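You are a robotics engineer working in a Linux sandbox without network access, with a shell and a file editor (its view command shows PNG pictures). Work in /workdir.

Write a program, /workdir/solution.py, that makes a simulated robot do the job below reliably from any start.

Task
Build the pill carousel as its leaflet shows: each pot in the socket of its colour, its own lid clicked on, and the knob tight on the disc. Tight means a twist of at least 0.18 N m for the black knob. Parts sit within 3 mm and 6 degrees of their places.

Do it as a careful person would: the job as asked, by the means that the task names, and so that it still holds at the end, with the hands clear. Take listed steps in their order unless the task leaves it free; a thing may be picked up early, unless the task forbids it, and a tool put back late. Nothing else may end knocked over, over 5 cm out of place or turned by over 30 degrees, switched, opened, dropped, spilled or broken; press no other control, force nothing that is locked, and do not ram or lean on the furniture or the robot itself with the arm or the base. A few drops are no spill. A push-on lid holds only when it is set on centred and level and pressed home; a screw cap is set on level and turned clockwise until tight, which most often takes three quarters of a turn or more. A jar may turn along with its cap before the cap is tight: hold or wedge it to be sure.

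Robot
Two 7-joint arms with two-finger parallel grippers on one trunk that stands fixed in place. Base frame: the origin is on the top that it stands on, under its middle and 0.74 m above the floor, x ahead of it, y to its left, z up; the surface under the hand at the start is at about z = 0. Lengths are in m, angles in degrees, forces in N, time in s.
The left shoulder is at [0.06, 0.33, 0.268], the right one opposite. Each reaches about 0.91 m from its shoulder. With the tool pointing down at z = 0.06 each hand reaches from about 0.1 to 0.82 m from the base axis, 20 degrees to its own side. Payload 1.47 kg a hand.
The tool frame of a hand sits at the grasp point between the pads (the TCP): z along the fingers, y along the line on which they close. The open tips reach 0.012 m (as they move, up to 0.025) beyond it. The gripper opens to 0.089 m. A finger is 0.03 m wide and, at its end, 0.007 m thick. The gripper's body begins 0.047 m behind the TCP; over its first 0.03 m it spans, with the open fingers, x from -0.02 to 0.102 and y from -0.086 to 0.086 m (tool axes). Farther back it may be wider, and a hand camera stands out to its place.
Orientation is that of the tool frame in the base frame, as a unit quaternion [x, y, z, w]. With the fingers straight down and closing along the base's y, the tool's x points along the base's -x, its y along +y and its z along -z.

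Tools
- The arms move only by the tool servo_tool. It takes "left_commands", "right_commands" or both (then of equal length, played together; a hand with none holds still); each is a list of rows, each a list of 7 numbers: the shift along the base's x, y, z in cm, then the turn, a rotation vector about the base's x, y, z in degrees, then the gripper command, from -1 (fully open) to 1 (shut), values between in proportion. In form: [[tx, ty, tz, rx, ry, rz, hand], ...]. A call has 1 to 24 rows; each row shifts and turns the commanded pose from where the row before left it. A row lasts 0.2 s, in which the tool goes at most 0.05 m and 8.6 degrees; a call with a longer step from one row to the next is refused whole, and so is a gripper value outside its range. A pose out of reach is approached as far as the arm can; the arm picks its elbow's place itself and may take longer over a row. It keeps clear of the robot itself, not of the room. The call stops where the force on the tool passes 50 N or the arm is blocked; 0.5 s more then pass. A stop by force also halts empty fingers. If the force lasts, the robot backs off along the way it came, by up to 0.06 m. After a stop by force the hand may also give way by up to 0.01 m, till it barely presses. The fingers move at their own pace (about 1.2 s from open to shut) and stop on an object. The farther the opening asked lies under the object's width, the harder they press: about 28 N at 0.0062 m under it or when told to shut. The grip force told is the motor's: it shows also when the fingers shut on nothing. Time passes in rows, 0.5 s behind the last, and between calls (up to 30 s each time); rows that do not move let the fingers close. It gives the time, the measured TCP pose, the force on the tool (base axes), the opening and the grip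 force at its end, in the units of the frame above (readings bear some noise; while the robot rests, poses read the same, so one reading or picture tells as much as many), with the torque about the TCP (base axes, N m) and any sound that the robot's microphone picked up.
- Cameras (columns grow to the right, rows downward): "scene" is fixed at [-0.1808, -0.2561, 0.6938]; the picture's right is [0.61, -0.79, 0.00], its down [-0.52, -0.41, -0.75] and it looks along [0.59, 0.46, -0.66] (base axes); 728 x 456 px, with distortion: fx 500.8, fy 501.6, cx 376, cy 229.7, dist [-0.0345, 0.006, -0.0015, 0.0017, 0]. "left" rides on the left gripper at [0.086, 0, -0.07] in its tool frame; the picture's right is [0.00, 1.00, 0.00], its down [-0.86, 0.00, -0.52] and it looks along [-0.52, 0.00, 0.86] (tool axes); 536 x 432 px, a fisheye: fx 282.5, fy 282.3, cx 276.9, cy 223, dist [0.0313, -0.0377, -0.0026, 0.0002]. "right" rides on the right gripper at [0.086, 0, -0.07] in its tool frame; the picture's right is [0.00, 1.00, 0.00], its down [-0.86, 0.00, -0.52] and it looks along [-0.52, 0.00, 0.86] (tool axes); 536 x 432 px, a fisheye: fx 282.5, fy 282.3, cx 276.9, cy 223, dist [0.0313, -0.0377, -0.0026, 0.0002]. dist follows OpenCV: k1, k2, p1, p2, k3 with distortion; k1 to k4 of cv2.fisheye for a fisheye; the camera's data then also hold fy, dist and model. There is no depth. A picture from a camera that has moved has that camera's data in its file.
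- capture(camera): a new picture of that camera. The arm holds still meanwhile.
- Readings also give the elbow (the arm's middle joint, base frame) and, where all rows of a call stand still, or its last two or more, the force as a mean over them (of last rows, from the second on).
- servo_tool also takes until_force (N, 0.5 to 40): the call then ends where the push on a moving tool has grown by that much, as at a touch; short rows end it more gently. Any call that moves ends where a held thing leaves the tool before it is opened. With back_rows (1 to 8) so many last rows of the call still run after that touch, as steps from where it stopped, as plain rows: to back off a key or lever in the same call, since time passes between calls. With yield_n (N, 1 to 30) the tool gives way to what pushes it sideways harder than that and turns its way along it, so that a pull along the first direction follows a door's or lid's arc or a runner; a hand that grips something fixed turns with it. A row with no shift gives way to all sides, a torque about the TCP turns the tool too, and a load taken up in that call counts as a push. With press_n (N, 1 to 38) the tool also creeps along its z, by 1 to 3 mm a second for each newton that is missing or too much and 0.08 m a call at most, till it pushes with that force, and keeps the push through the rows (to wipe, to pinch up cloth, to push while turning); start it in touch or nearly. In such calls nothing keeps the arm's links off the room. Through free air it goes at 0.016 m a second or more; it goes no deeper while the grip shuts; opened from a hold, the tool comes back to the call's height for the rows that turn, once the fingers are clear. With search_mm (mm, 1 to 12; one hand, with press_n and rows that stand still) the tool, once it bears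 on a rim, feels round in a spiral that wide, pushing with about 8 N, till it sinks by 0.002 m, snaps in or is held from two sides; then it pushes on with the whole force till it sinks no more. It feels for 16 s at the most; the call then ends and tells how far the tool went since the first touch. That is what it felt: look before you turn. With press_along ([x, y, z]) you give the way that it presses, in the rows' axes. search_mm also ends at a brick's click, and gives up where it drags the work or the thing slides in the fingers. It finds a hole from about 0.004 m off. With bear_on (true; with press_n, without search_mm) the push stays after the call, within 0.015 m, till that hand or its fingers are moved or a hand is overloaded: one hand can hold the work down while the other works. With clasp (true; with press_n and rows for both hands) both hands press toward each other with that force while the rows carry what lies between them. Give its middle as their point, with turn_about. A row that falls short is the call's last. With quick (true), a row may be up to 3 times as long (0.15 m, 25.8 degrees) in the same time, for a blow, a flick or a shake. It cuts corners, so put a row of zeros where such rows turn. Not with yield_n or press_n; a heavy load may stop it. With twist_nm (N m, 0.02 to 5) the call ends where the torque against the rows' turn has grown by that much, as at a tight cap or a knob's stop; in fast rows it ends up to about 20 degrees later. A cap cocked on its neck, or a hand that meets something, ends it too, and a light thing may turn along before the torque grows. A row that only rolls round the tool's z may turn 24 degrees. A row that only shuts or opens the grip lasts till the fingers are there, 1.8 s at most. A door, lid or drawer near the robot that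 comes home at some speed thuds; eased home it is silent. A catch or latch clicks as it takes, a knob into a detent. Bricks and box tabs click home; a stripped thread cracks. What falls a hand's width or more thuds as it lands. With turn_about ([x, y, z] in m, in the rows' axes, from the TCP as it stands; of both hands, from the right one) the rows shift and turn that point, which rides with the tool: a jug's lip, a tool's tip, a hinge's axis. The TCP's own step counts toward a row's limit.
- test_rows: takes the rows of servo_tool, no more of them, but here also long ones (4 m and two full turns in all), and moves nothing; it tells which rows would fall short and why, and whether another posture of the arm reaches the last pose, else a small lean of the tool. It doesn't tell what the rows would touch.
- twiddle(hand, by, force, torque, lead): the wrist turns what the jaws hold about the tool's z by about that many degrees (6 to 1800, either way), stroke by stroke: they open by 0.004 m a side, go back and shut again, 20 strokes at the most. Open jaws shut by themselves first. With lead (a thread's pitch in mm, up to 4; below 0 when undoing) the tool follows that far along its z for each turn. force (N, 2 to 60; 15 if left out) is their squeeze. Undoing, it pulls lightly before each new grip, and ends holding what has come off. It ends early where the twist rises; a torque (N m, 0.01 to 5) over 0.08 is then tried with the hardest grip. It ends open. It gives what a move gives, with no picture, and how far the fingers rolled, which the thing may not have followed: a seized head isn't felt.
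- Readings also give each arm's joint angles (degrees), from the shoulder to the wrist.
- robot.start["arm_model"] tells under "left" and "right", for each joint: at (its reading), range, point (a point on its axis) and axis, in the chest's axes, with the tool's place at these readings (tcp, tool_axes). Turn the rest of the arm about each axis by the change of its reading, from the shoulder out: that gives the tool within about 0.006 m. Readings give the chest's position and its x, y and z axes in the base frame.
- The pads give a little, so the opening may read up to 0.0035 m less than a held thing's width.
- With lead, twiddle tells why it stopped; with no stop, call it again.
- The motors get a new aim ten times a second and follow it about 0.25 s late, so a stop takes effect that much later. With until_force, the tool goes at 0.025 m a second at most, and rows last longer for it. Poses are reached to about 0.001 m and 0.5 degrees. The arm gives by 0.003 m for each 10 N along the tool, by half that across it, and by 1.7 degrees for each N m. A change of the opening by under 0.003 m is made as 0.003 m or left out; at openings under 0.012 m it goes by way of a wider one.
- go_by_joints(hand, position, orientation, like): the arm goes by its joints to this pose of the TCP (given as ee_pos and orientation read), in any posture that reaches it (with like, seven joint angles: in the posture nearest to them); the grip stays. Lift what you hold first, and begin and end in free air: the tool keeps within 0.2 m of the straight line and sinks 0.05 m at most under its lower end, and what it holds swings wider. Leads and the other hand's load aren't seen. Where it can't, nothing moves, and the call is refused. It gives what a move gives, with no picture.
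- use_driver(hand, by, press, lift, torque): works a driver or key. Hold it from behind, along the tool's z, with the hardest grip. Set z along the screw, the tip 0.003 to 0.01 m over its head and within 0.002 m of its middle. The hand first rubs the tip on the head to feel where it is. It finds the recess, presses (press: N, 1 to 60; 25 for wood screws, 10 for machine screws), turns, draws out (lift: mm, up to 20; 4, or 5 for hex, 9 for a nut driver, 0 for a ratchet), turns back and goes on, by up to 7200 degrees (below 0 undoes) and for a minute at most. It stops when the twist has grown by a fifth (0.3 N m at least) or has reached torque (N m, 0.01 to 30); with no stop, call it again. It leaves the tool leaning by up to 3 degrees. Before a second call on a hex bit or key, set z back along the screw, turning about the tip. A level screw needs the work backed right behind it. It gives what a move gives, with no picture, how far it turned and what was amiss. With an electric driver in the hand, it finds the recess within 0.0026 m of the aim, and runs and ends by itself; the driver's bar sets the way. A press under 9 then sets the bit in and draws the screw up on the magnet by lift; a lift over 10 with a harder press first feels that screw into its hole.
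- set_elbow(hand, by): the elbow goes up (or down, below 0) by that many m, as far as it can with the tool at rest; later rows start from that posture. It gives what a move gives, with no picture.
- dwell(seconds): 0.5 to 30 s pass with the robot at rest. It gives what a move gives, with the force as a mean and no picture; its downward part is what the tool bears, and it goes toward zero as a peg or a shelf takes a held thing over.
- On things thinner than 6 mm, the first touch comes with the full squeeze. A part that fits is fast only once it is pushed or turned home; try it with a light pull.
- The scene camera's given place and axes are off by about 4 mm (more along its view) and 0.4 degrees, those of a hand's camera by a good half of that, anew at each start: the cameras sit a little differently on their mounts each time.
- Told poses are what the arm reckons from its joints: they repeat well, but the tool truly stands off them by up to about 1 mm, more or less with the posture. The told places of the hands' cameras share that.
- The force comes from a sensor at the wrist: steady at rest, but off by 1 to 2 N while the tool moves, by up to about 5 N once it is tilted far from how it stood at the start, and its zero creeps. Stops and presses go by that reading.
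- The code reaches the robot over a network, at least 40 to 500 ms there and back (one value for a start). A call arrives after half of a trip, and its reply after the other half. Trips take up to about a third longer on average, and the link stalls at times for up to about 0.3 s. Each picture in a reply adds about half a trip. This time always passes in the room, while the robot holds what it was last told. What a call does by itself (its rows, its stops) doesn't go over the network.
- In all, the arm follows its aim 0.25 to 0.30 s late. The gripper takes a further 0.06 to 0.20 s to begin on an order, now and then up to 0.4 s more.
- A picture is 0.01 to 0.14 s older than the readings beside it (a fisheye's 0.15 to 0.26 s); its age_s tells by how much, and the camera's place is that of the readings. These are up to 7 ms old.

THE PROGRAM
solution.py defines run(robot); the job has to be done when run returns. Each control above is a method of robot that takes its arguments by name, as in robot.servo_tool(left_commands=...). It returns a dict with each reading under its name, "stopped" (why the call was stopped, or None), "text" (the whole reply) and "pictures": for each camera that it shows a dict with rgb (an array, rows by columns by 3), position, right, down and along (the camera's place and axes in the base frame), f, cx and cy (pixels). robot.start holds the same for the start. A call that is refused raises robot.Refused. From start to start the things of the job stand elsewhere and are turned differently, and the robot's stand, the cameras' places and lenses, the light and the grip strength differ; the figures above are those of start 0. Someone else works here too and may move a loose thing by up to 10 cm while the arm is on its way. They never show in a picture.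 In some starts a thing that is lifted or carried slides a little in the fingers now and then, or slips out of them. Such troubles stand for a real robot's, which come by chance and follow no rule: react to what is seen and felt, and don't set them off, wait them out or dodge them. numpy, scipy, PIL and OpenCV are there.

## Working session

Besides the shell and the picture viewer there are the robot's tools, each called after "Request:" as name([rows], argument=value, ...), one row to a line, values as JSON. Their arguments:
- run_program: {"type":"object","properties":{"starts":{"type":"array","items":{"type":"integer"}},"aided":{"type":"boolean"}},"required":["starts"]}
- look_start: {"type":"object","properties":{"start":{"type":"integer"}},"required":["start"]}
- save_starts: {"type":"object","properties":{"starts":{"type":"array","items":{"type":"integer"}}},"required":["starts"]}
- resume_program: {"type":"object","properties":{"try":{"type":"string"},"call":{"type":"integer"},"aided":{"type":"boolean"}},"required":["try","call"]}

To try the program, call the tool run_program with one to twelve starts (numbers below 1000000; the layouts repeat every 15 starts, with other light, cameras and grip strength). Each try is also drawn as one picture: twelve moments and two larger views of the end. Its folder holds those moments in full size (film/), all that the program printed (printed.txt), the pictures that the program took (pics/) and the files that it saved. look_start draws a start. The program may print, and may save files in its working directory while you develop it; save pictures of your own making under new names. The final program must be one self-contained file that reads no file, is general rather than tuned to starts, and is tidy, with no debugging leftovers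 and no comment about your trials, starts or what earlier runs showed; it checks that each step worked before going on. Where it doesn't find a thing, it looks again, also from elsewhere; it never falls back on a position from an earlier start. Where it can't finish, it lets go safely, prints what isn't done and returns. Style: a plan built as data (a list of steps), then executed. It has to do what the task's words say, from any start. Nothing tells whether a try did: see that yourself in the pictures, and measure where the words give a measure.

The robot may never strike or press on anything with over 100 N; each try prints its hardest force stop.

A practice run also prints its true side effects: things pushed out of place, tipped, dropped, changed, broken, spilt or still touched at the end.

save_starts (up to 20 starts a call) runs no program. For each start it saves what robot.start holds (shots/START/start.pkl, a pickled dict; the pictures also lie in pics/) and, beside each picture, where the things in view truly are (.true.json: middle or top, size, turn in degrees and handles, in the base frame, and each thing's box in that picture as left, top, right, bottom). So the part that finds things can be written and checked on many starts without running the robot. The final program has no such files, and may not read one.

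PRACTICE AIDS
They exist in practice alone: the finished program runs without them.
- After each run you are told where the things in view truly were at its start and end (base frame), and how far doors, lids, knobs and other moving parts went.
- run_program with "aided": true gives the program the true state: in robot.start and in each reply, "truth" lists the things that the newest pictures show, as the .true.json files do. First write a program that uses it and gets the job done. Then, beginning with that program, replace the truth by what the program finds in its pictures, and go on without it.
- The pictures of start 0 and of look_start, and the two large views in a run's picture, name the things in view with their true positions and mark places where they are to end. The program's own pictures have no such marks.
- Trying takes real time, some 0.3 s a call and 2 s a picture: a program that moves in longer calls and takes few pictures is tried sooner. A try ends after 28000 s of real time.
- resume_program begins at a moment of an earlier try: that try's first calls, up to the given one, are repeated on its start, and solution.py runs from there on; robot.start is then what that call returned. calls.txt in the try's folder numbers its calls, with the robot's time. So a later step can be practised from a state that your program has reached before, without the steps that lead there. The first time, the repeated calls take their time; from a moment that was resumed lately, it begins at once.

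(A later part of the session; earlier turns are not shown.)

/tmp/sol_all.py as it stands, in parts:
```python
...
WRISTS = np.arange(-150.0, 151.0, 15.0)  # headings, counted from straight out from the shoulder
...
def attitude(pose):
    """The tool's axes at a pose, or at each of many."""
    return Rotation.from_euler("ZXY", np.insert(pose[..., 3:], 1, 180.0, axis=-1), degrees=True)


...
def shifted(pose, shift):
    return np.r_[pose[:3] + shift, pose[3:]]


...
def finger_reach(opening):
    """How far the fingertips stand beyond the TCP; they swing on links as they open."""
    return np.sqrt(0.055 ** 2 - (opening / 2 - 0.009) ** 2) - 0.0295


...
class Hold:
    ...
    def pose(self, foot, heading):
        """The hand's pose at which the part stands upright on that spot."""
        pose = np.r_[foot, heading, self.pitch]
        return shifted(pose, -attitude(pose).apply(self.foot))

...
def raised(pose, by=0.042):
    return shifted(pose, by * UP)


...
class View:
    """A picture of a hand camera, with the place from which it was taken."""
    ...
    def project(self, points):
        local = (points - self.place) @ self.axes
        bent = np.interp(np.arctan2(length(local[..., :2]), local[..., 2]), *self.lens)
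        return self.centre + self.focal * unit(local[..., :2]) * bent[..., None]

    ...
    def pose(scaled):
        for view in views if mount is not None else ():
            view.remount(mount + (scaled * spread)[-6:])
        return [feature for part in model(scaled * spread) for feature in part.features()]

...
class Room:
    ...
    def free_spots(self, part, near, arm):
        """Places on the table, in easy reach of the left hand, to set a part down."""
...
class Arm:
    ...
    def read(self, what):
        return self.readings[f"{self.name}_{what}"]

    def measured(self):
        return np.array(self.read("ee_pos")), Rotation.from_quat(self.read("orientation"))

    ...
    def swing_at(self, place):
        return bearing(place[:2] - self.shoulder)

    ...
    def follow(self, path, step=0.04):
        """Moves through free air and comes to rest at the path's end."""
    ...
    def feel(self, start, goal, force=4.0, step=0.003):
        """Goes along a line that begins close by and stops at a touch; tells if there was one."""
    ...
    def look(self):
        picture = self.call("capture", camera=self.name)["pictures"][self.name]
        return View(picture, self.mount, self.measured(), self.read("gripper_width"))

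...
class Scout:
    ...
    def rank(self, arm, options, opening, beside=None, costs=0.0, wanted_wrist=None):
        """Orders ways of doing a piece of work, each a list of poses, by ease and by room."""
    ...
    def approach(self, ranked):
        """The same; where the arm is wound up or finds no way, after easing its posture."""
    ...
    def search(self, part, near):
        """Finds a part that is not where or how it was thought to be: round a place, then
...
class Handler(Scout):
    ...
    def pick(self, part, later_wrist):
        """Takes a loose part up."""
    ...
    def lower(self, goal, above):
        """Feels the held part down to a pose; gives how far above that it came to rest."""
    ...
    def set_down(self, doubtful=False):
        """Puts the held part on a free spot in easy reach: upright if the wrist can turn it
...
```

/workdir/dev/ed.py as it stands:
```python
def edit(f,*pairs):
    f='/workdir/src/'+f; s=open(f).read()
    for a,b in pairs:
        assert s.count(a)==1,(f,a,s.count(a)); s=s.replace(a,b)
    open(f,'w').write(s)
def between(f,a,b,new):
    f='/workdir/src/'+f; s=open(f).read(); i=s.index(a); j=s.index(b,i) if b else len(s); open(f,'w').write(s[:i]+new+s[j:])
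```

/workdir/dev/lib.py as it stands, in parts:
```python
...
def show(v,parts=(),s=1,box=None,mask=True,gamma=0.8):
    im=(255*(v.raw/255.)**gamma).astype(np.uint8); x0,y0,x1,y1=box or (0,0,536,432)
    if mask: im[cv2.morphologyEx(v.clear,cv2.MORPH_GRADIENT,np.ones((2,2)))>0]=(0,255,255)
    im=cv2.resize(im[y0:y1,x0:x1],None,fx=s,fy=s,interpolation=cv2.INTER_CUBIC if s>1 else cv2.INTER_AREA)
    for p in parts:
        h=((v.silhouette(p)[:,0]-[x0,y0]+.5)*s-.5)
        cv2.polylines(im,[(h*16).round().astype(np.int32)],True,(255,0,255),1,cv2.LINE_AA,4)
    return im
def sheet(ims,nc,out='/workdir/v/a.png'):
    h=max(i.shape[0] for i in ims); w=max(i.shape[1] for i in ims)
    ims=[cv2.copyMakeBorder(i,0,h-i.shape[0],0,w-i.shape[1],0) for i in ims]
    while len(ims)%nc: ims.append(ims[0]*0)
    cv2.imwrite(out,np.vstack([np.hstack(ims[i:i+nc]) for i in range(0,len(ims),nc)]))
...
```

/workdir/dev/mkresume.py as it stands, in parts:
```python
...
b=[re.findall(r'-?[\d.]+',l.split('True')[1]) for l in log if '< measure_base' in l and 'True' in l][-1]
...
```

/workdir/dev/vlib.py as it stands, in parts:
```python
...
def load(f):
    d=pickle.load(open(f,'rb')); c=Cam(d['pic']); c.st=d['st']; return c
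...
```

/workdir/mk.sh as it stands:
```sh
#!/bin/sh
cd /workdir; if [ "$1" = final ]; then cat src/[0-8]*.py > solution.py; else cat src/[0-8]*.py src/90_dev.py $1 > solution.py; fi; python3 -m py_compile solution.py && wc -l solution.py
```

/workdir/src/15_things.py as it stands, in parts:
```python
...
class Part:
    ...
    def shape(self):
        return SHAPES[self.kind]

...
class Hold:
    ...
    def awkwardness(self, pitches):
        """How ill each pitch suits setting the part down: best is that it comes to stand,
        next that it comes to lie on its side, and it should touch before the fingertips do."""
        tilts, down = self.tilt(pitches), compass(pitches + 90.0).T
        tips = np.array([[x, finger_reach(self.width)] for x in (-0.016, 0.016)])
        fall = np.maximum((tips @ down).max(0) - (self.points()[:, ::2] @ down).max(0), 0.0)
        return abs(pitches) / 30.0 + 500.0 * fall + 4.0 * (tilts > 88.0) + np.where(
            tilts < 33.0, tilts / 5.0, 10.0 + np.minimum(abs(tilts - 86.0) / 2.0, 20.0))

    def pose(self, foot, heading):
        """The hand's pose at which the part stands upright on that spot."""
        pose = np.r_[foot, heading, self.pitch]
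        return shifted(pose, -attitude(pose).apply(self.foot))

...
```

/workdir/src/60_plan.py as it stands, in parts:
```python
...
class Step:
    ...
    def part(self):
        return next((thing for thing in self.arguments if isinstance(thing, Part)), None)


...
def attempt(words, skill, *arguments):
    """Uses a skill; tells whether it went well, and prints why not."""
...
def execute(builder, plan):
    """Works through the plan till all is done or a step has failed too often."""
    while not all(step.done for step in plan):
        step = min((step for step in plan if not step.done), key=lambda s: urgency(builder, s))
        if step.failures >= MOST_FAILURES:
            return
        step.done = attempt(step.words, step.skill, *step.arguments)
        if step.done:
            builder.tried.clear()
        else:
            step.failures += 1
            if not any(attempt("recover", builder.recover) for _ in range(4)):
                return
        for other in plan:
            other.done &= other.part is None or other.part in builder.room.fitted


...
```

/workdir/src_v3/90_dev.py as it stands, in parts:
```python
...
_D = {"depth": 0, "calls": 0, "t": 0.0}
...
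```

Request:
run_program(starts=[121,124,126,127,129,130,133], aided=true)

```text
start 121: the program ran to its end; ended at 1666 s after 925 calls; force stops 0; side effects: none; picture: runs/030_start121/film.png
truly, at the start (base frame, m): carousel base middle [0.375, 0.24, 0.041], turned -91.0 degrees; red pill pot middle [0.184, 0.372, 0.018], turned 18.0 degrees; orange pill pot middle [0.485, 0.58, 0.018], turned 12.0 degrees; yellow pill pot middle [0.196, 0.255, 0.018], turned 161.0 degrees; green pill pot middle [0.393, 0.488, 0.018], turned -176.0 degrees; teal pill pot middle [0.296, 0.47, 0.018], turned 151.0 degrees; blue pill pot middle [0.314, 0.622, 0.018], turned 170.0 degrees; purple pill pot middle [0.329, 0.403, 0.018], turned -44.0 degrees; grey locking disc middle [0.181, 0.575, 0.009], turned 60.0 degrees; red pot lid middle [0.21, 0.168, 0.006], turned -138.0 degrees; orange pot lid middle [0.366, 0.039, 0.006], turned 80.0 degrees; yellow pot lid middle [0.436, 0.089, 0.006], turned -4.0 degrees; green pot lid middle [0.369, -0.058, 0.006], turned -145.0 degrees; teal pot lid middle [0.453, -0.032, 0.006], turned -157.0 degrees; blue pot lid middle [0.072, 0.097, 0.006], turned -137.0 degrees; purple pot lid middle [0.218, 0.075, 0.006], turned -25.0 degrees
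truly, at the end (base frame, m): carousel base middle [0.375, 0.24, 0.041], turned -91.0 degrees; orange pill pot middle [0.415, 0.189, 0.03], turned -128.0 degrees; yellow pill pot middle [0.36, 0.176, 0.03], turned 97.0 degrees; green pill pot middle [0.315, 0.213, 0.03], turned 16.0 degrees; teal pill pot middle [0.316, 0.27, 0.03], turned 107.0 degrees; blue pill pot middle [0.361, 0.305, 0.03], turned 100.0 degrees; grey locking disc middle [0.376, 0.241, 0.061], turned -27.0 degrees; red pot lid middle [0.44, 0.24, 0.045], turned -105.0 degrees; orange pot lid middle [0.415, 0.189, 0.045], turned 101.0 degrees; yellow pot lid middle [0.36, 0.176, 0.045], turned 135.0 degrees; green pot lid middle [0.315, 0.213, 0.045], turned -104.0 degrees; teal pot lid middle [0.316, 0.27, 0.045], turned -53.0 degrees; blue pot lid middle [0.361, 0.305, 0.045], turned -177.0 degrees; purple pot lid middle [0.417, 0.292, 0.045], turned 30.0 degrees; black knob middle [0.375, 0.24, 0.08], turned 130.0 degrees; yellow air filter middle [0.274, -0.348, 0.011], turned -91.0 degrees
#59 put orange pot in its : SLIP; #215 put green pot in its s: fake; #242 put green pot in its s: fake; #269 put green pot in its s: fake; #533 click teal lid on: fake; #560 click teal lid on: fake; #587 click teal lid on: fake; #614 click teal lid on: fake; #672 put disc on post: fake; #699 put disc on post: fake; #756 set knob on stud: fake; #798 set knob on stud: fake; #871 set knob on stud: fake; []
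sim 1665 s, real 1187 s, cpu 78, calls 925

start 124: the program ran to its end; ended at 1786 s after 1004 calls; force stops 0; side effects: none; picture: runs/030_start124/film.png
truly, at the start (base frame, m): carousel base middle [0.36, 0.195, 0.041], turned -108.0 degrees; red pill pot middle [0.195, 0.38, 0.018], turned 149.0 degrees; orange pill pot middle [0.595, 0.492, 0.018], turned 125.0 degrees; yellow pill pot middle [0.21, 0.537, 0.018], turned 70.0 degrees; green pill pot middle [0.484, 0.575, 0.018], turned -10.0 degrees; teal pill pot middle [0.475, 0.329, 0.018], turned -105.0 degrees; blue pill pot middle [0.206, 0.253, 0.018], turned 75.0 degrees; purple pill pot middle [0.278, 0.585, 0.018], turned 39.0 degrees; grey locking disc middle [0.372, 0.538, 0.009], turned 81.0 degrees; red pot lid middle [0.133, -0.031, 0.006], turned 172.0 degrees; orange pot lid middle [0.137, 0.268, 0.006], turned 94.0 degrees; yellow pot lid middle [0.353, -0.078, 0.006], turned -126.0 degrees; green pot lid middle [0.224, 0.459, 0.006], turned -90.0 degrees; teal pot lid middle [0.332, 0.025, 0.006], turned 148.0 degrees; blue pot lid middle [0.121, 0.192, 0.006], turned 106.0 degrees; purple pot lid middle [0.528, -0.037, 0.006], turned 122.0 degrees
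truly, at the end (base frame, m): carousel base middle [0.358, 0.196, 0.041], turned -109.0 degrees; green pill pot middle [0.292, 0.188, 0.03], turned -25.0 degrees; teal pill pot middle [0.311, 0.242, 0.03], turned -168.0 degrees; blue pill pot middle [0.365, 0.261, 0.03], turned 120.0 degrees; purple pill pot middle [0.413, 0.231, 0.03], turned 94.0 degrees; grey locking disc middle [0.358, 0.195, 0.061], turned -8.0 degrees; red pot lid middle [0.42, 0.174, 0.045], turned -88.0 degrees; orange pot lid middle [0.38, 0.134, 0.045], turned 102.0 degrees; yellow pot lid middle [0.323, 0.14, 0.045], turned 162.0 degrees; green pot lid middle [0.292, 0.188, 0.045], turned -159.0 degrees; teal pot lid middle [0.311, 0.242, 0.045], turned 178.0 degrees; blue pot lid middle [0.365, 0.261, 0.045], turned -174.0 degrees; purple pot lid middle [0.413, 0.231, 0.045], turned -154.0 degrees; black knob middle [0.358, 0.196, 0.081], turned -41.0 degrees; nebuliser leaflet middle [0.496, -0.313, 0.133], turned -104.0 degrees; nebuliser compressor middle [0.283, -0.22, 0.046], turned -104.0 degrees
#191 put purple pot in its : fake; #218 put purple pot in its : fake; #301 put purple pot in its : fake; #465 click purple lid on: SLIP; #528 click orange lid on: out of reach; #584 click blue lid on: fake; #611 click blue lid on: fake; #638 click blue lid on: fake; #665 click blue lid on: fake; #722 put disc on post: fake; #753 put disc on post: fake; #886 set knob on stud: fake; #911 set knob on stud: fake; #936 set knob on stud: fake; []
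sim 1786 s, real 1330 s, cpu 80, calls 1004

start 126: the program ran to its end; ended at 2952 s after 1600 calls; force stops 0; side effects: pc knob is still touched; picture: runs/030_start126/film.png
truly, at the start (base frame, m): carousel base middle [0.235, 0.347, 0.041], turned -81.0 degrees; red pill pot middle [-0.001, 0.415, 0.018], turned -4.0 degrees; orange pill pot middle [0.077, 0.439, 0.018], turned -167.0 degrees; yellow pill pot middle [0.112, 0.499, 0.018], turned -88.0 degrees; green pill pot middle [0.293, 0.702, 0.018], turned 20.0 degrees; teal pill pot middle [0.286, 0.569, 0.018], turned 173.0 degrees; blue pill pot middle [0.056, 0.23, 0.018], turned -53.0 degrees; purple pill pot middle [0.271, 0.502, 0.018], turned -87.0 degrees; grey locking disc middle [0.133, 0.657, 0.009], turned -147.0 degrees; red pot lid middle [0.293, 0.156, 0.006], turned -76.0 degrees; orange pot lid middle [0.292, 0.019, 0.006], turned 163.0 degrees; yellow pot lid middle [0.092, 0.037, 0.006], turned 118.0 degrees; green pot lid middle [0.09, 0.118, 0.006], turned 170.0 degrees; teal pot lid middle [0.358, 0.159, 0.006], turned 87.0 degrees; blue pot lid middle [0.367, 0.027, 0.006], turned 64.0 degrees; purple pot lid middle [0.203, 0.18, 0.006], turned -96.0 degrees
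truly, at the end (base frame, m): carousel base middle [0.28, 0.352, 0.041], turned -83.0 degrees; orange pill pot middle [0.327, 0.306, 0.03], turned -27.0 degrees; yellow pill pot middle [0.273, 0.287, 0.03], turned 81.0 degrees; green pill pot middle [0.224, 0.317, 0.03], turned -147.0 degrees; teal pill pot middle [0.217, 0.373, 0.03], turned 24.0 degrees; blue pill pot middle [0.258, 0.415, 0.03], turned -53.0 degrees; purple pill pot middle [0.314, 0.408, 0.03], turned -53.0 degrees; grey locking disc middle [0.281, 0.352, 0.061], turned -119.0 degrees; red pot lid middle [0.345, 0.361, 0.045], turned 52.0 degrees; orange pot lid middle [0.327, 0.306, 0.045], turned -53.0 degrees; yellow pot lid middle [0.273, 0.287, 0.045], turned 92.0 degrees; green pot lid middle [0.224, 0.317, 0.045], turned 102.0 degrees; teal pot lid middle [0.217, 0.373, 0.045], turned -44.0 degrees; blue pot lid middle [0.258, 0.415, 0.045], turned -105.0 degrees; purple pot lid middle [0.314, 0.408, 0.045], turned 43.0 degrees; black knob middle [0.299, 0.549, 0.053], turned -91.0 degrees
#240 put orange pot in its : fake; #267 put orange pot in its : fake; #302 put orange pot in its : fake; #650 click purple lid on: SLIP; #704 click orange lid on: fake; #731 click orange lid on: fake; #758 click orange lid on: fake; #785 click orange lid on: fake; #948 click orange lid on: the orange lid could not be taken from above; #1085 click orange lid on: the orange lid could not be taken from above; #1189 click orange lid on: out of reach; #1329 put disc on post: fake; #1377 put disc on post: fake; #1446 set knob on stud: fake; #1577 set knob on stud: fake; call limit
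sim 2952 s, real 1901 s, cpu 165, calls 1601

start 127: the program ran to its end; ended at 1324 s after 827 calls; force stops 0; side effects: none; picture: runs/030_start127/film.png
truly, at the start (base frame, m): carousel base middle [0.393, 0.248, 0.041], turned -99.0 degrees; red pill pot middle [0.251, 0.493, 0.018], turned -67.0 degrees; orange pill pot middle [0.245, 0.399, 0.018], turned 172.0 degrees; yellow pill pot middle [0.172, 0.207, 0.018], turned 159.0 degrees; green pill pot middle [0.452, 0.405, 0.018], turned 37.0 degrees; teal pill pot middle [0.168, 0.302, 0.018], turned -10.0 degrees; blue pill pot middle [0.558, 0.52, 0.018], turned 28.0 degrees; purple pill pot middle [0.323, 0.434, 0.018], turned 133.0 degrees; grey locking disc middle [0.417, 0.539, 0.009], turned 60.0 degrees; red pot lid middle [0.297, 0.053, 0.006], turned -118.0 degrees; orange pot lid middle [0.12, -0.014, 0.006], turned -123.0 degrees; yellow pot lid middle [0.355, -0.021, 0.006], turned 71.0 degrees; green pot lid middle [0.22, 0.07, 0.006], turned -95.0 degrees; teal pot lid middle [0.393, 0.041, 0.006], turned -48.0 degrees; blue pot lid middle [0.289, -0.075, 0.006], turned -108.0 degrees; purple pot lid middle [0.122, 0.068, 0.006], turned -45.0 degrees
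truly, at the end (base frame, m): carousel base middle [0.393, 0.248, 0.041], turned -99.0 degrees; green pill pot middle [0.33, 0.228, 0.03], turned 2.0 degrees; teal pill pot middle [0.339, 0.285, 0.03], turned -6.0 degrees; blue pill pot middle [0.388, 0.314, 0.03], turned -99.0 degrees; purple pill pot middle [0.441, 0.293, 0.03], turned 107.0 degrees; grey locking disc middle [0.394, 0.248, 0.061], turned -122.0 degrees; red pot lid middle [0.458, 0.239, 0.045], turned -83.0 degrees; orange pot lid middle [0.426, 0.191, 0.045], turned -78.0 degrees; yellow pot lid middle [0.369, 0.187, 0.045], turned 36.0 degrees; green pot lid middle [0.33, 0.228, 0.045], turned -57.0 degrees; teal pot lid middle [0.339, 0.285, 0.045], turned -17.0 degrees; blue pot lid middle [0.388, 0.314, 0.045], turned -50.0 degrees; purple pot lid middle [0.441, 0.293, 0.045], turned 27.0 degrees; black knob middle [0.393, 0.248, 0.081], turned -17.0 degrees; nebuliser leaflet middle [0.516, -0.305, 0.133], turned -102.0 degrees; nebuliser compressor middle [0.301, -0.216, 0.046], turned -102.0 degrees
#198 put blue pot in its so: fake; #428 click purple lid on: fake; #455 click purple lid on: fake; #482 click purple lid on: fake; #509 click purple lid on: fake; #631 put disc on post: fake; #658 put disc on post: fake; #715 set knob on stud: fake; #742 set knob on stud: fake; #772 set knob on stud: fake; []
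sim 1324 s, real 1005 s, cpu 64, calls 827

start 129: the program ran to its end; ended at 1569 s after 951 calls; force stops 0; side effects: none; picture: runs/030_start129/film.png
truly, at the start (base frame, m): carousel base middle [0.342, 0.291, 0.041], turned -93.0 degrees; red pill pot middle [0.184, 0.357, 0.018], turned -100.0 degrees; orange pill pot middle [0.335, 0.58, 0.018], turned 21.0 degrees; yellow pill pot middle [0.198, 0.436, 0.018], turned 13.0 degrees; green pill pot middle [0.125, 0.518, 0.018], turned -179.0 degrees; teal pill pot middle [0.17, 0.288, 0.018], turned -50.0 degrees; blue pill pot middle [0.29, 0.496, 0.018], turned -118.0 degrees; purple pill pot middle [0.469, 0.426, 0.018], turned 88.0 degrees; grey locking disc middle [0.449, 0.6, 0.009], turned 77.0 degrees; red pot lid middle [0.391, 0.063, 0.006], turned -90.0 degrees; orange pot lid middle [0.359, -0.085, 0.006], turned 92.0 degrees; yellow pot lid middle [0.303, 0.052, 0.006], turned -171.0 degrees; green pot lid middle [0.124, 0.196, 0.006], turned -67.0 degrees; teal pot lid middle [0.23, 0.051, 0.006], turned -108.0 degrees; blue pot lid middle [0.436, -0.015, 0.006], turned -140.0 degrees; purple pot lid middle [0.101, 0.094, 0.006], turned -23.0 degrees
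truly, at the end (base frame, m): carousel base middle [0.341, 0.291, 0.041], turned -93.0 degrees; red pill pot middle [0.406, 0.287, 0.03], turned -122.0 degrees; green pill pot middle [0.279, 0.265, 0.03], turned 92.0 degrees; teal pill pot middle [0.283, 0.323, 0.03], turned -137.0 degrees; blue pill pot middle [0.329, 0.356, 0.03], turned -149.0 degrees; purple pill pot middle [0.385, 0.34, 0.03], turned 61.0 degrees; grey locking disc middle [0.341, 0.291, 0.061], turned 84.0 degrees; red pot lid middle [0.406, 0.287, 0.045], turned -59.0 degrees; orange pot lid middle [0.379, 0.237, 0.045], turned 55.0 degrees; yellow pot lid middle [0.323, 0.227, 0.045], turned 89.0 degrees; green pot lid middle [0.279, 0.265, 0.045], turned -4.0 degrees; teal pot lid middle [0.283, 0.323, 0.045], turned -53.0 degrees; blue pot lid middle [0.329, 0.356, 0.045], turned -48.0 degrees; purple pot lid middle [0.385, 0.34, 0.045], turned 13.0 degrees; black knob middle [0.341, 0.291, 0.081], turned -71.0 degrees; nebuliser leaflet middle [0.554, -0.276, 0.133], turned -96.0 degrees
#178 put teal pot in its so: fake; #310 put teal pot in its so: fake; #345 put teal pot in its so: fake; #370 put teal pot in its so: out of reach; #619 click yellow lid on: fake; #646 click yellow lid on: fake; #712 put disc on post: fake; #743 put disc on post: fake; #830 set knob on stud: fake; #857 set knob on stud: fake; #891 set knob on stud: fake; []
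sim 1569 s, real 1185 s, cpu 68, calls 951

start 130: the program ran to its end; ended at 1239 s after 746 calls; force stops 0; side effects: none; picture: runs/030_start130/film.png
truly, at the start (base frame, m): carousel base middle [0.347, 0.236, 0.041], turned -96.0 degrees; red pill pot middle [0.48, 0.402, 0.018], turned -169.0 degrees; orange pill pot middle [0.197, 0.284, 0.018], turned 56.0 degrees; yellow pill pot middle [0.178, 0.088, 0.018], turned 148.0 degrees; green pill pot middle [0.352, 0.455, 0.018], turned -164.0 degrees; teal pill pot middle [0.149, 0.166, 0.018], turned -104.0 degrees; blue pill pot middle [0.43, 0.523, 0.018], turned -28.0 degrees; purple pill pot middle [0.158, 0.366, 0.018], turned -163.0 degrees; grey locking disc middle [0.263, 0.63, 0.009], turned -27.0 degrees; red pot lid middle [0.35, -0.074, 0.006], turned -33.0 degrees; orange pot lid middle [0.243, 0.006, 0.006], turned 27.0 degrees; yellow pot lid middle [0.422, -0.067, 0.006], turned 92.0 degrees; green pot lid middle [0.441, 0.018, 0.006], turned 90.0 degrees; teal pot lid middle [0.354, 0.043, 0.006], turned -97.0 degrees; blue pot lid middle [0.292, 0.075, 0.006], turned 111.0 degrees; purple pot lid middle [0.046, 0.1, 0.006], turned 8.0 degrees
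truly, at the end (base frame, m): carousel base middle [0.347, 0.236, 0.041], turned -96.0 degrees; red pill pot middle [0.413, 0.229, 0.03], turned 120.0 degrees; orange pill pot middle [0.383, 0.18, 0.03], turned 111.0 degrees; yellow pill pot middle [0.326, 0.174, 0.03], turned 75.0 degrees; green pill pot middle [0.285, 0.215, 0.03], turned 144.0 degrees; teal pill pot middle [0.291, 0.271, 0.03], turned -27.0 degrees; grey locking disc middle [0.347, 0.237, 0.061], turned -176.0 degrees; red pot lid middle [0.413, 0.229, 0.045], turned -40.0 degrees; orange pot lid middle [0.383, 0.18, 0.045], turned 61.0 degrees; yellow pot lid middle [0.326, 0.174, 0.045], turned 114.0 degrees; green pot lid middle [0.285, 0.215, 0.045], turned 117.0 degrees; teal pot lid middle [0.291, 0.271, 0.045], turned -36.0 degrees; blue pot lid middle [0.34, 0.302, 0.045], turned 153.0 degrees; purple pot lid middle [0.394, 0.283, 0.045], turned 93.0 degrees; black knob middle [0.347, 0.236, 0.08], turned 64.0 degrees; nebuliser compressor middle [0.338, -0.226, 0.046], turned -96.0 degrees
#173 put yellow pot in its : fake; #207 put yellow pot in its : fake; #242 put yellow pot in its : fake; #441 click yellow lid on: fake; #468 click yellow lid on: fake; #533 put disc on post: fake; #560 put disc on post: fake; #618 set knob on stud: fake; #647 set knob on stud: fake; #672 set knob on stud: fake; []
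sim 1239 s, real 920 s, cpu 56, calls 746

start 133: the program ran to its end; ended at 1084 s after 680 calls; force stops 0; side effects: none; picture: runs/030_start133/film.png
truly, at the start (base frame, m): carousel base middle [0.328, 0.258, 0.041], turned -96.0 degrees; red pill pot middle [0.191, 0.377, 0.018], turned 132.0 degrees; orange pill pot middle [0.432, 0.102, 0.018], turned 91.0 degrees; yellow pill pot middle [0.42, 0.451, 0.018], turned -10.0 degrees; green pill pot middle [0.083, 0.467, 0.018], turned 146.0 degrees; teal pill pot middle [0.39, 0.587, 0.018], turned 109.0 degrees; blue pill pot middle [0.338, 0.428, 0.018], turned 87.0 degrees; purple pill pot middle [0.474, 0.533, 0.018], turned 149.0 degrees; grey locking disc middle [0.266, 0.613, 0.009], turned 128.0 degrees; red pot lid middle [0.458, 0.023, 0.006], turned -65.0 degrees; orange pot lid middle [0.132, 0.094, 0.006], turned 144.0 degrees; yellow pot lid middle [0.336, 0.019, 0.006], turned -107.0 degrees; green pot lid middle [0.235, 0.111, 0.006], turned -111.0 degrees; teal pot lid middle [0.167, -0.007, 0.006], turned -83.0 degrees; blue pot lid middle [0.282, -0.046, 0.006], turned 102.0 degrees; purple pot lid middle [0.343, 0.094, 0.006], turned -144.0 degrees
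truly, at the end (base frame, m): carousel base middle [0.325, 0.261, 0.041], turned -95.0 degrees; orange pill pot middle [0.362, 0.206, 0.03], turned 116.0 degrees; yellow pill pot middle [0.305, 0.198, 0.03], turned -63.0 degrees; green pill pot middle [0.264, 0.237, 0.03], turned -18.0 degrees; teal pill pot middle [0.268, 0.294, 0.03], turned 62.0 degrees; grey locking disc middle [0.324, 0.261, 0.061], turned 14.0 degrees; red pot lid middle [0.39, 0.256, 0.045], turned -158.0 degrees; orange pot lid middle [0.362, 0.206, 0.045], turned -164.0 degrees; yellow pot lid middle [0.305, 0.198, 0.045], turned -71.0 degrees; green pot lid middle [0.264, 0.237, 0.045], turned -82.0 degrees; teal pot lid middle [0.268, 0.294, 0.045], turned -18.0 degrees; blue pot lid middle [0.316, 0.326, 0.045], turned -124.0 degrees; purple pot lid middle [0.37, 0.309, 0.045], turned -109.0 degrees; black knob middle [0.325, 0.261, 0.08], turned 135.0 degrees; nebuliser leaflet middle [0.543, -0.267, 0.133], turned -96.0 degrees; nebuliser compressor middle [0.32, -0.203, 0.046], turned -96.0 degrees
#75 put yellow pot in its : SLIP; #384 click red lid on: fake; #443 put disc on post: fake; #468 put disc on post: fake; #517 set knob on stud: fake; #552 set knob on stud: fake; #587 set knob on stud: fake; []
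sim 1084 s, real 865 s, cpu 48, calls 680
```

```bash
cd /workdir/dev; ./gr.sh 030_start126 785 1260 | cut -c1-2500; echo; ./gr.sh 030_start126 1446 1600 | cut -c1-900; echo; ./gr.sh 030_start129 178 380 | cut -c1-900; echo; ./gr.sh 030_start124 753 890 | cut -c1-600
```

```text
#785 !FAKE the held thing left the tool')|S t180 a-90 325,09,006,180|#806 G z30 h-162 p-30 ok w42|L p45 -0.3|S t180 a-90 325,09,006,180|#840 G z27 h0 p60 ok w42|L p-34 -3.1|S t180 a-90 311,082,006,180|#867 G z30 h75 p-30 ok w41|L p45 -0.0|S t180 a-90 321,097,006,180|#896 G z27 h-87 p60 ok w41|L p-34 0.6|S t180 a-90 339,096,006,180|#924 G z27 h-18 p60 ok w42|L p-34 -1.9|S t180 a-90 336,095,006,180|#948 !the orange lid could not be taken from above')|#953 G z30 h-160 p-30 ok w40|L p60 -0.9|S t180 a-90 316,075,006,180|#981 G z30 h15 p-30 ok w42|L p45 -0.7|S t180 a-90 327,09,006,180|#1011 G z30 h78 p-30 ok w42|L p45 3.1|S t180 a-90 306,118,006,180|#1037 G z30 h-116 p-30 ok w42|L p60 -1.2|S t180 a-90 313,109,006,180|#1063 G z30 h-56 p-23 ok w42|L p0 -0.3|S t180 a-90 312,098,006,180|#1085 !the orange lid could not be taken from above')|#1092 G z27 h-16 p60 ok w42|L p-34 -3.1|S t180 a-90 317,092,006,180|#1120 G z30 h-193 p-30 ok w42|L p45 -0.1|S t180 a-90 302,081,006,180|#1151 G z30 h14 p-30 ok w42|L p45 -0.5|S t180 a-90 319,062,006,180|#1179 G z27 h-34 p60 ok w40|L p-34 -2.9|#1189 !out of reach')|unseen|S t180 a-90 323,056,006,180|#1217 G z27 h-91 p60 ok w40|L p-34 -0.3|S t90 a16 313,078,021,90|#1252 G z38 h-164 p30 ok w42|L p-35 0.8

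#1446 !FAKE the held thing left the tool')|S t91 a-123 |#1474 G z30 h64 p0 ok w32|L p-5 1.5|S t92 a-120 |#1511 G z33 h67 p15 ok w34|L p9 0.5|S t90 a-29 |#1544 G z34 h144 p30 ok w32|L p-35 0.8|S t0 a0 |#1571 G z28 h210 p0 ok w32|#1577 !FAKE the held thing left the tool')|S t180 a45 |#1596 G z32 h-2 p60 ok w32

#178 !FAKE the held thing left the tool')|S t89 a-123 167,299,018,90|#304 G z41 h140 p45 ok w36|#310 !FAKE the held thing left the tool')|S t87 a106 13,239,018,90|#339 G z35 h-81 p-23 ok w36|#345 !FAKE the held thing left the tool')|S t180 a-90 145,284,018,180|#367 G z31 h122 p60 ok w36|#370 !out of reach')|L p-34 0.9

#753 !FAKE the held thing left the tool')|S none 479,267,02,13|S none 479,267,02,13|S t8 a23 479,267,02,13|unseen|S t19 a47 479,267,02,13|unseen|S none 479,267,02,13|S t15 a44 479,267,02,13|#843 G z50 h44 p30 ok w24|L p45 1.6|#856 G z31 h182 p0 ok w23|L p-0 0.0|#880 G z28 h-76 p0 ok w32|#886 !FAKE the held thing left the tool')
```

```bash
cd /workdir/dev; sed -n '783,790p' ../runs/030_start126/calls.txt | paste -sd' '; cat > /tmp/xs.py <<'EOF'
def _script(b, plan):
    attempt("recover", b.recover); lid = b.room.parts["lid", "orange"]; arm = b.left
    b.search(lid, np.array([0.325, 0.09, 0.006]))
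    spot = b.room.free_spots(lid, arm.pose, arm)[0]
    for pitch in (0, 15, 30, 45, 60, -30):
        arm.opening = 0.044
        goals = [np.r_[0.0, 0.0, 0.0, arm.swing_at(spot) + w, pitch] for w in WRISTS]
        tip = lambda g: attitude(g).apply([-0.015 * np.sign(pitch), 0.0, finger_reach(0.044)])
        goals = [shifted(g, spot - tip(g)) for g in goals]
        g = b.approach(b.rank(arm, [[raised(g, 0.03), g] for g in goals], 0.044))
        if g is None: continue
        arm.follow([raised(g, 0.008)], 0.01)
        t = arm.feel(raised(g, 0.006), raised(g, -0.008), 3.0, 0.0005)
        print(pitch, t, "corner z %.1f" % (1e3 * (arm.measured()[0] + arm.measured()[1].apply([-0.015 * np.sign(pitch), 0.0, finger_reach(0.044)]))[2]), arm.read("contact_force"), end="; ")
        arm.follow([raised(g, 0.05)], 0.02)
    for i in range(3):
        b.pick(lid, None); print("#%d" % _D["calls"], "pitch %.0f" % arm.pose[4], arm.read("gripper_width"), end=" ")
        arm.look(); lower = b.lower
        def low(goal, above):
            arm.look(); r = lower(goal, above); arm.look(); print("set %.0f high %.1f" % (goal[4], r * 1e3), end=" "); return r
        b.lower = low; b.set_down(); b.lower = lower; b.tried.clear(); print("tilt %.0f" % lid.tilt, end="; ")
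        if lid.tilt < 150: break
EOF
python3 mkresume.py 030_start126 785 /tmp/xs.py | tail -1
```

```text
783 1378.4 s test_rows 784 1381.5 s servo_tool 785 1383.2 s servo_tool 786 1384.3 s servo_tool 787 1385.8 s servo_tool 788 1386.2 s test_rows 789 1387.8 s servo_tool 790 1388.3 s test_rows
['purple pot', 'red pot', 'green pot', 'teal pot', 'yellow pot', 'blue pot', 'orange pot', 'yellow lid', 'teal lid', 'blue lid', 'green lid', 'red lid', 'purple lid']
```

Request:
resume_program(try="030_start126", call=785, aided=true)

```text
start 126: the program ran to its end; ended at 1653 s after 139 calls; force stops 0; side effects: none; picture: runs/031_start126/film.png
truly, at the start (base frame, m): carousel base middle [0.235, 0.347, 0.041], turned -81.0 degrees; red pill pot middle [-0.001, 0.415, 0.018], turned -4.0 degrees; orange pill pot middle [0.077, 0.439, 0.018], turned -167.0 degrees; yellow pill pot middle [0.112, 0.499, 0.018], turned -88.0 degrees; green pill pot middle [0.293, 0.702, 0.018], turned 20.0 degrees; teal pill pot middle [0.286, 0.569, 0.018], turned 173.0 degrees; blue pill pot middle [0.056, 0.23, 0.018], turned -53.0 degrees; purple pill pot middle [0.271, 0.502, 0.018], turned -87.0 degrees; grey locking disc middle [0.133, 0.657, 0.009], turned -147.0 degrees; red pot lid middle [0.293, 0.156, 0.006], turned -76.0 degrees; orange pot lid middle [0.292, 0.019, 0.006], turned 163.0 degrees; yellow pot lid middle [0.092, 0.037, 0.006], turned 118.0 degrees; green pot lid middle [0.09, 0.118, 0.006], turned 170.0 degrees; teal pot lid middle [0.358, 0.159, 0.006], turned 87.0 degrees; blue pot lid middle [0.367, 0.027, 0.006], turned 64.0 degrees; purple pot lid middle [0.203, 0.18, 0.006], turned -96.0 degrees
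truly, at the end (base frame, m): carousel base middle [0.28, 0.352, 0.041], turned -133.0 degrees; red pill pot middle [0.328, 0.307, 0.03], turned -27.0 degrees; orange pill pot middle [0.275, 0.287, 0.03], turned -86.0 degrees; yellow pill pot middle [0.225, 0.316, 0.03], turned 31.0 degrees; green pill pot middle [0.217, 0.372, 0.03], turned 163.0 degrees; teal pill pot middle [0.256, 0.414, 0.03], turned -26.0 degrees; blue pill pot middle [0.314, 0.409, 0.03], turned -103.0 degrees; purple pill pot middle [0.346, 0.362, 0.03], turned -102.0 degrees; grey locking disc middle [0.133, 0.657, 0.009], turned -147.0 degrees; red pot lid middle [0.328, 0.307, 0.045], turned 1.0 degrees; orange pot lid middle [0.322, 0.117, 0.006], turned 61.0 degrees; yellow pot lid middle [0.225, 0.316, 0.045], turned 42.0 degrees; green pot lid middle [0.217, 0.372, 0.045], turned 51.0 degrees; teal pot lid middle [0.256, 0.414, 0.045], turned -94.0 degrees; blue pot lid middle [0.314, 0.409, 0.045], turned -156.0 degrees; purple pot lid middle [0.346, 0.362, 0.045], turned -6.0 degrees
0 True corner z 0.1 [0.0, 0.0, 1.4]; 15 True corner z 0.1 [-0.5, 0.1, 2.6]; 30 True corner z -0.0 [-0.3, -0.1, 0.8]; 45 True corner z 0.1 [-0.1, -0.1, 1.3]; 60 True corner z -0.2 [-0.2, -0.2, 0.7]; -30 True corner z -0.3 [-0.1, -0.2, 1.0]; #53 pitch -30 0.0416 set 45 high -0.7 tilt 180; #83 pitch -30 0.0409 set 45 high -0.6 tilt 180; #113 pitch -30 0.0416 set 45 high -0.6 tilt 180; sim 1653 s, real 182 s, cpu 19, calls 139
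```

```bash
cd /workdir/dev; cat > a_tmp.py <<'EOF'
from cases import *
run='031_start126'; J=[json.loads(l) for l in open(f'/workdir/runs/{run}/views.jsonl')]
fs=sorted(glob.glob(f'/workdir/runs/{run}/pics/*left.png'),key=lambda f:int(f.split('/')[-1].split('_')[0]))[-len(J):]
A=[]
for j,f in zip(J,fs):
    if j['force']<8: continue
    p=json.load(open(f[:-4]+'.json')); p['rgb']=cv2.imread(f)[:,:,::-1]; tool=(np.array(j['pos']),Rotation.from_quat(j['quat']))
    v=View(p,np.array(j['mount']),tool,j['w']); v.raw=np.ascontiguousarray(p['rgb'][:,:,::-1])
    t=j['truth']['orange pot lid']; print(j['call'],t,(tool[1].inv().apply(t[0]-tool[0])*1e3).round(1),'tip %.1f'%(finger_reach(j['w'])*1e3))
    c=v.project(np.array(t[0])).astype(int); A.append(show(v,[],1.9,(c[0]-85,c[1]-65,c[0]+85,c[1]+65),False,0.55))
sheet(A[:6],3)
EOF
python3 a_tmp.py
```

```text
54 [[0.324, 0.089, 0.048], 180, ''] [ 9.7  0.3 22.5] tip 24.2
58 [[0.311, 0.1, 0.072], 105, ''] [10.1 -0.2 22.7] tip 24.2
61 [[0.31, 0.1, 0.022], 105, ''] [10.2 -0.5 22.4] tip 24.2
84 [[0.322, 0.116, 0.048], 180, ''] [ 9.9  0.4 22.7] tip 24.3
88 [[0.311, 0.101, 0.073], 105, ''] [10.8 -0.8 23.4] tip 24.3
91 [[0.31, 0.1, 0.022], 105, ''] [10.7  0.2 22.9] tip 24.3
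114 [[0.331, 0.102, 0.048], 180, ''] [ 9.5  0.3 23.1] tip 24.2
118 [[0.31, 0.101, 0.072], 105, ''] [10.4 -0.2 23.2] tip 24.2
121 [[0.31, 0.101, 0.022], 105, ''] [10.3 -0.9 22.6] tip 24.2
```

View /workdir/v/a.png

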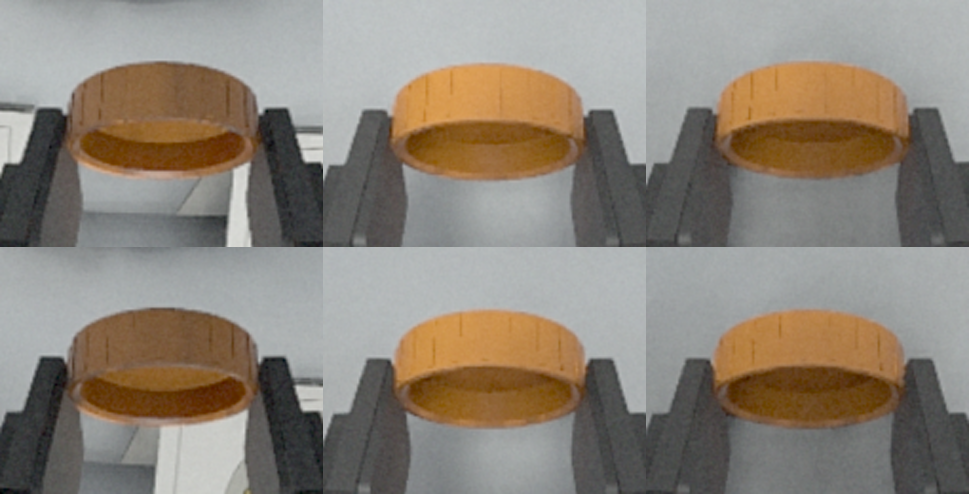

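```bash
cd /workdir/dev; python3 - <<'EOF'
from ed import *
between('15_things.py','        return abs(pitches) / 30.0 + 500.0 * fall + 4.0','    def pose(self, foot','''        flatness = self.part.shape.radius / self.part.shape.height  # flat parts soon topple back
        skew = np.maximum((86.0 - tilts) / 2.0, (tilts - 86.0) * flatness)
        return abs(pitches) / 30.0 + 500.0 * fall + np.where(
            tilts < 33.0, tilts / 5.0, 10.0 + np.minimum(skew, 30.0))

''')
s=open('/tmp/xs.py').read(); i=s.index('    spot = b.room.free'); j=s.index('    for i in range(3)')
open('/tmp/xs.py','w').write((s[:i]+s[j:]).replace('range(3)','range(4)').replace('b.tried.clear(); ',''))
EOF
python3 mkresume.py 030_start126 785 /tmp/xs.py >/dev/null
```

```text
(no output)
```

Request:
resume_program(try="030_start126", call=785, aided=true)

```text
start 126: the program ran to its end; ended at 1525 s after 81 calls; force stops 0; side effects: none; picture: runs/032_start126/film.png
truly, at the start (base frame, m): carousel base middle [0.235, 0.347, 0.041], turned -81.0 degrees; red pill pot middle [-0.001, 0.415, 0.018], turned -4.0 degrees; orange pill pot middle [0.077, 0.439, 0.018], turned -167.0 degrees; yellow pill pot middle [0.112, 0.499, 0.018], turned -88.0 degrees; green pill pot middle [0.293, 0.702, 0.018], turned 20.0 degrees; teal pill pot middle [0.286, 0.569, 0.018], turned 173.0 degrees; blue pill pot middle [0.056, 0.23, 0.018], turned -53.0 degrees; purple pill pot middle [0.271, 0.502, 0.018], turned -87.0 degrees; grey locking disc middle [0.133, 0.657, 0.009], turned -147.0 degrees; red pot lid middle [0.293, 0.156, 0.006], turned -76.0 degrees; orange pot lid middle [0.292, 0.019, 0.006], turned 163.0 degrees; yellow pot lid middle [0.092,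 0.037, 0.006], turned 118.0 degrees; green pot lid middle [0.09, 0.118, 0.006], turned 170.0 degrees; teal pot lid middle [0.358, 0.159, 0.006], turned 87.0 degrees; blue pot lid middle [0.367, 0.027, 0.006], turned 64.0 degrees; purple pot lid middle [0.203, 0.18, 0.006], turned -96.0 degrees
truly, at the end (base frame, m): carousel base middle [0.28, 0.352, 0.041], turned -133.0 degrees; red pill pot middle [0.328, 0.307, 0.03], turned -27.0 degrees; orange pill pot middle [0.275, 0.287, 0.03], turned -86.0 degrees; yellow pill pot middle [0.225, 0.316, 0.03], turned 31.0 degrees; green pill pot middle [0.217, 0.372, 0.03], turned 163.0 degrees; teal pill pot middle [0.256, 0.414, 0.03], turned -26.0 degrees; purple pill pot middle [0.346, 0.362, 0.03], turned -102.0 degrees; red pot lid middle [0.328, 0.307, 0.045], turned 1.0 degrees; orange pot lid middle [0.31, 0.082, 0.021], turned 0.0 degrees; yellow pot lid middle [0.225, 0.316, 0.045], turned 42.0 degrees; green pot lid middle [0.217, 0.372, 0.045], turned 51.0 degrees; purple pot lid middle [0.346, 0.362, 0.045], turned -6.0 degrees; black knob middle [0.214, 0.55, 0.011], turned -15.0 degrees; green baffle middle [0.194, -0.01, 0.028], turned -81.0 degrees; carousel leaflet middle [0.484, 0.378, 0.133], turned -80.0 degrees; nebuliser compressor middle [0.329, -0.125, 0.046], turned -81.0 degrees
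#23 pitch -30 0.0416 set 60 high -0.8 tilt 180; #52 pitch -30 0.0416 set 60 high -0.8 tilt 90; sim 1524 s, real 95 s, cpu 13, calls 81
```

```bash
cd /workdir; ./mk.sh; cd dev; (timeout 500 python3 mock.py 4 0.03 0.9 | tail -3 | cut -c1-200 &) ; timeout 500 python3 mock.py 12 0.03 0.9 | tail -3 | cut -c1-200; sleep 15; cd ..; ./mk.sh final; cp solution.py v/final_b.py; awk 'length>100' solution.py; grep -nE "open\(|pickle|truth|_FAULT|_say" solution.py; grep -n "print(" solution.py
```

```text
2067 solution.py
#612 set knob on stud: SLIP; The carousel is built.
sim 714 s, real 59 s, cpu 58, calls 713
[('black knob', array([-0.   ,  0.   , -0.008]))]
#782 set knob on stud: SLIP; The carousel is built.
sim 924 s, real 97 s, cpu 95, calls 923
[('black knob', array([-0.   ,  0.   , -0.008]))]
1963 solution.py
1934:        print(f"Setback while trying to {words}: {trouble}")
1963:    print("Not done: " + "; ".join(undone) if undone else "The carousel is built.")
```

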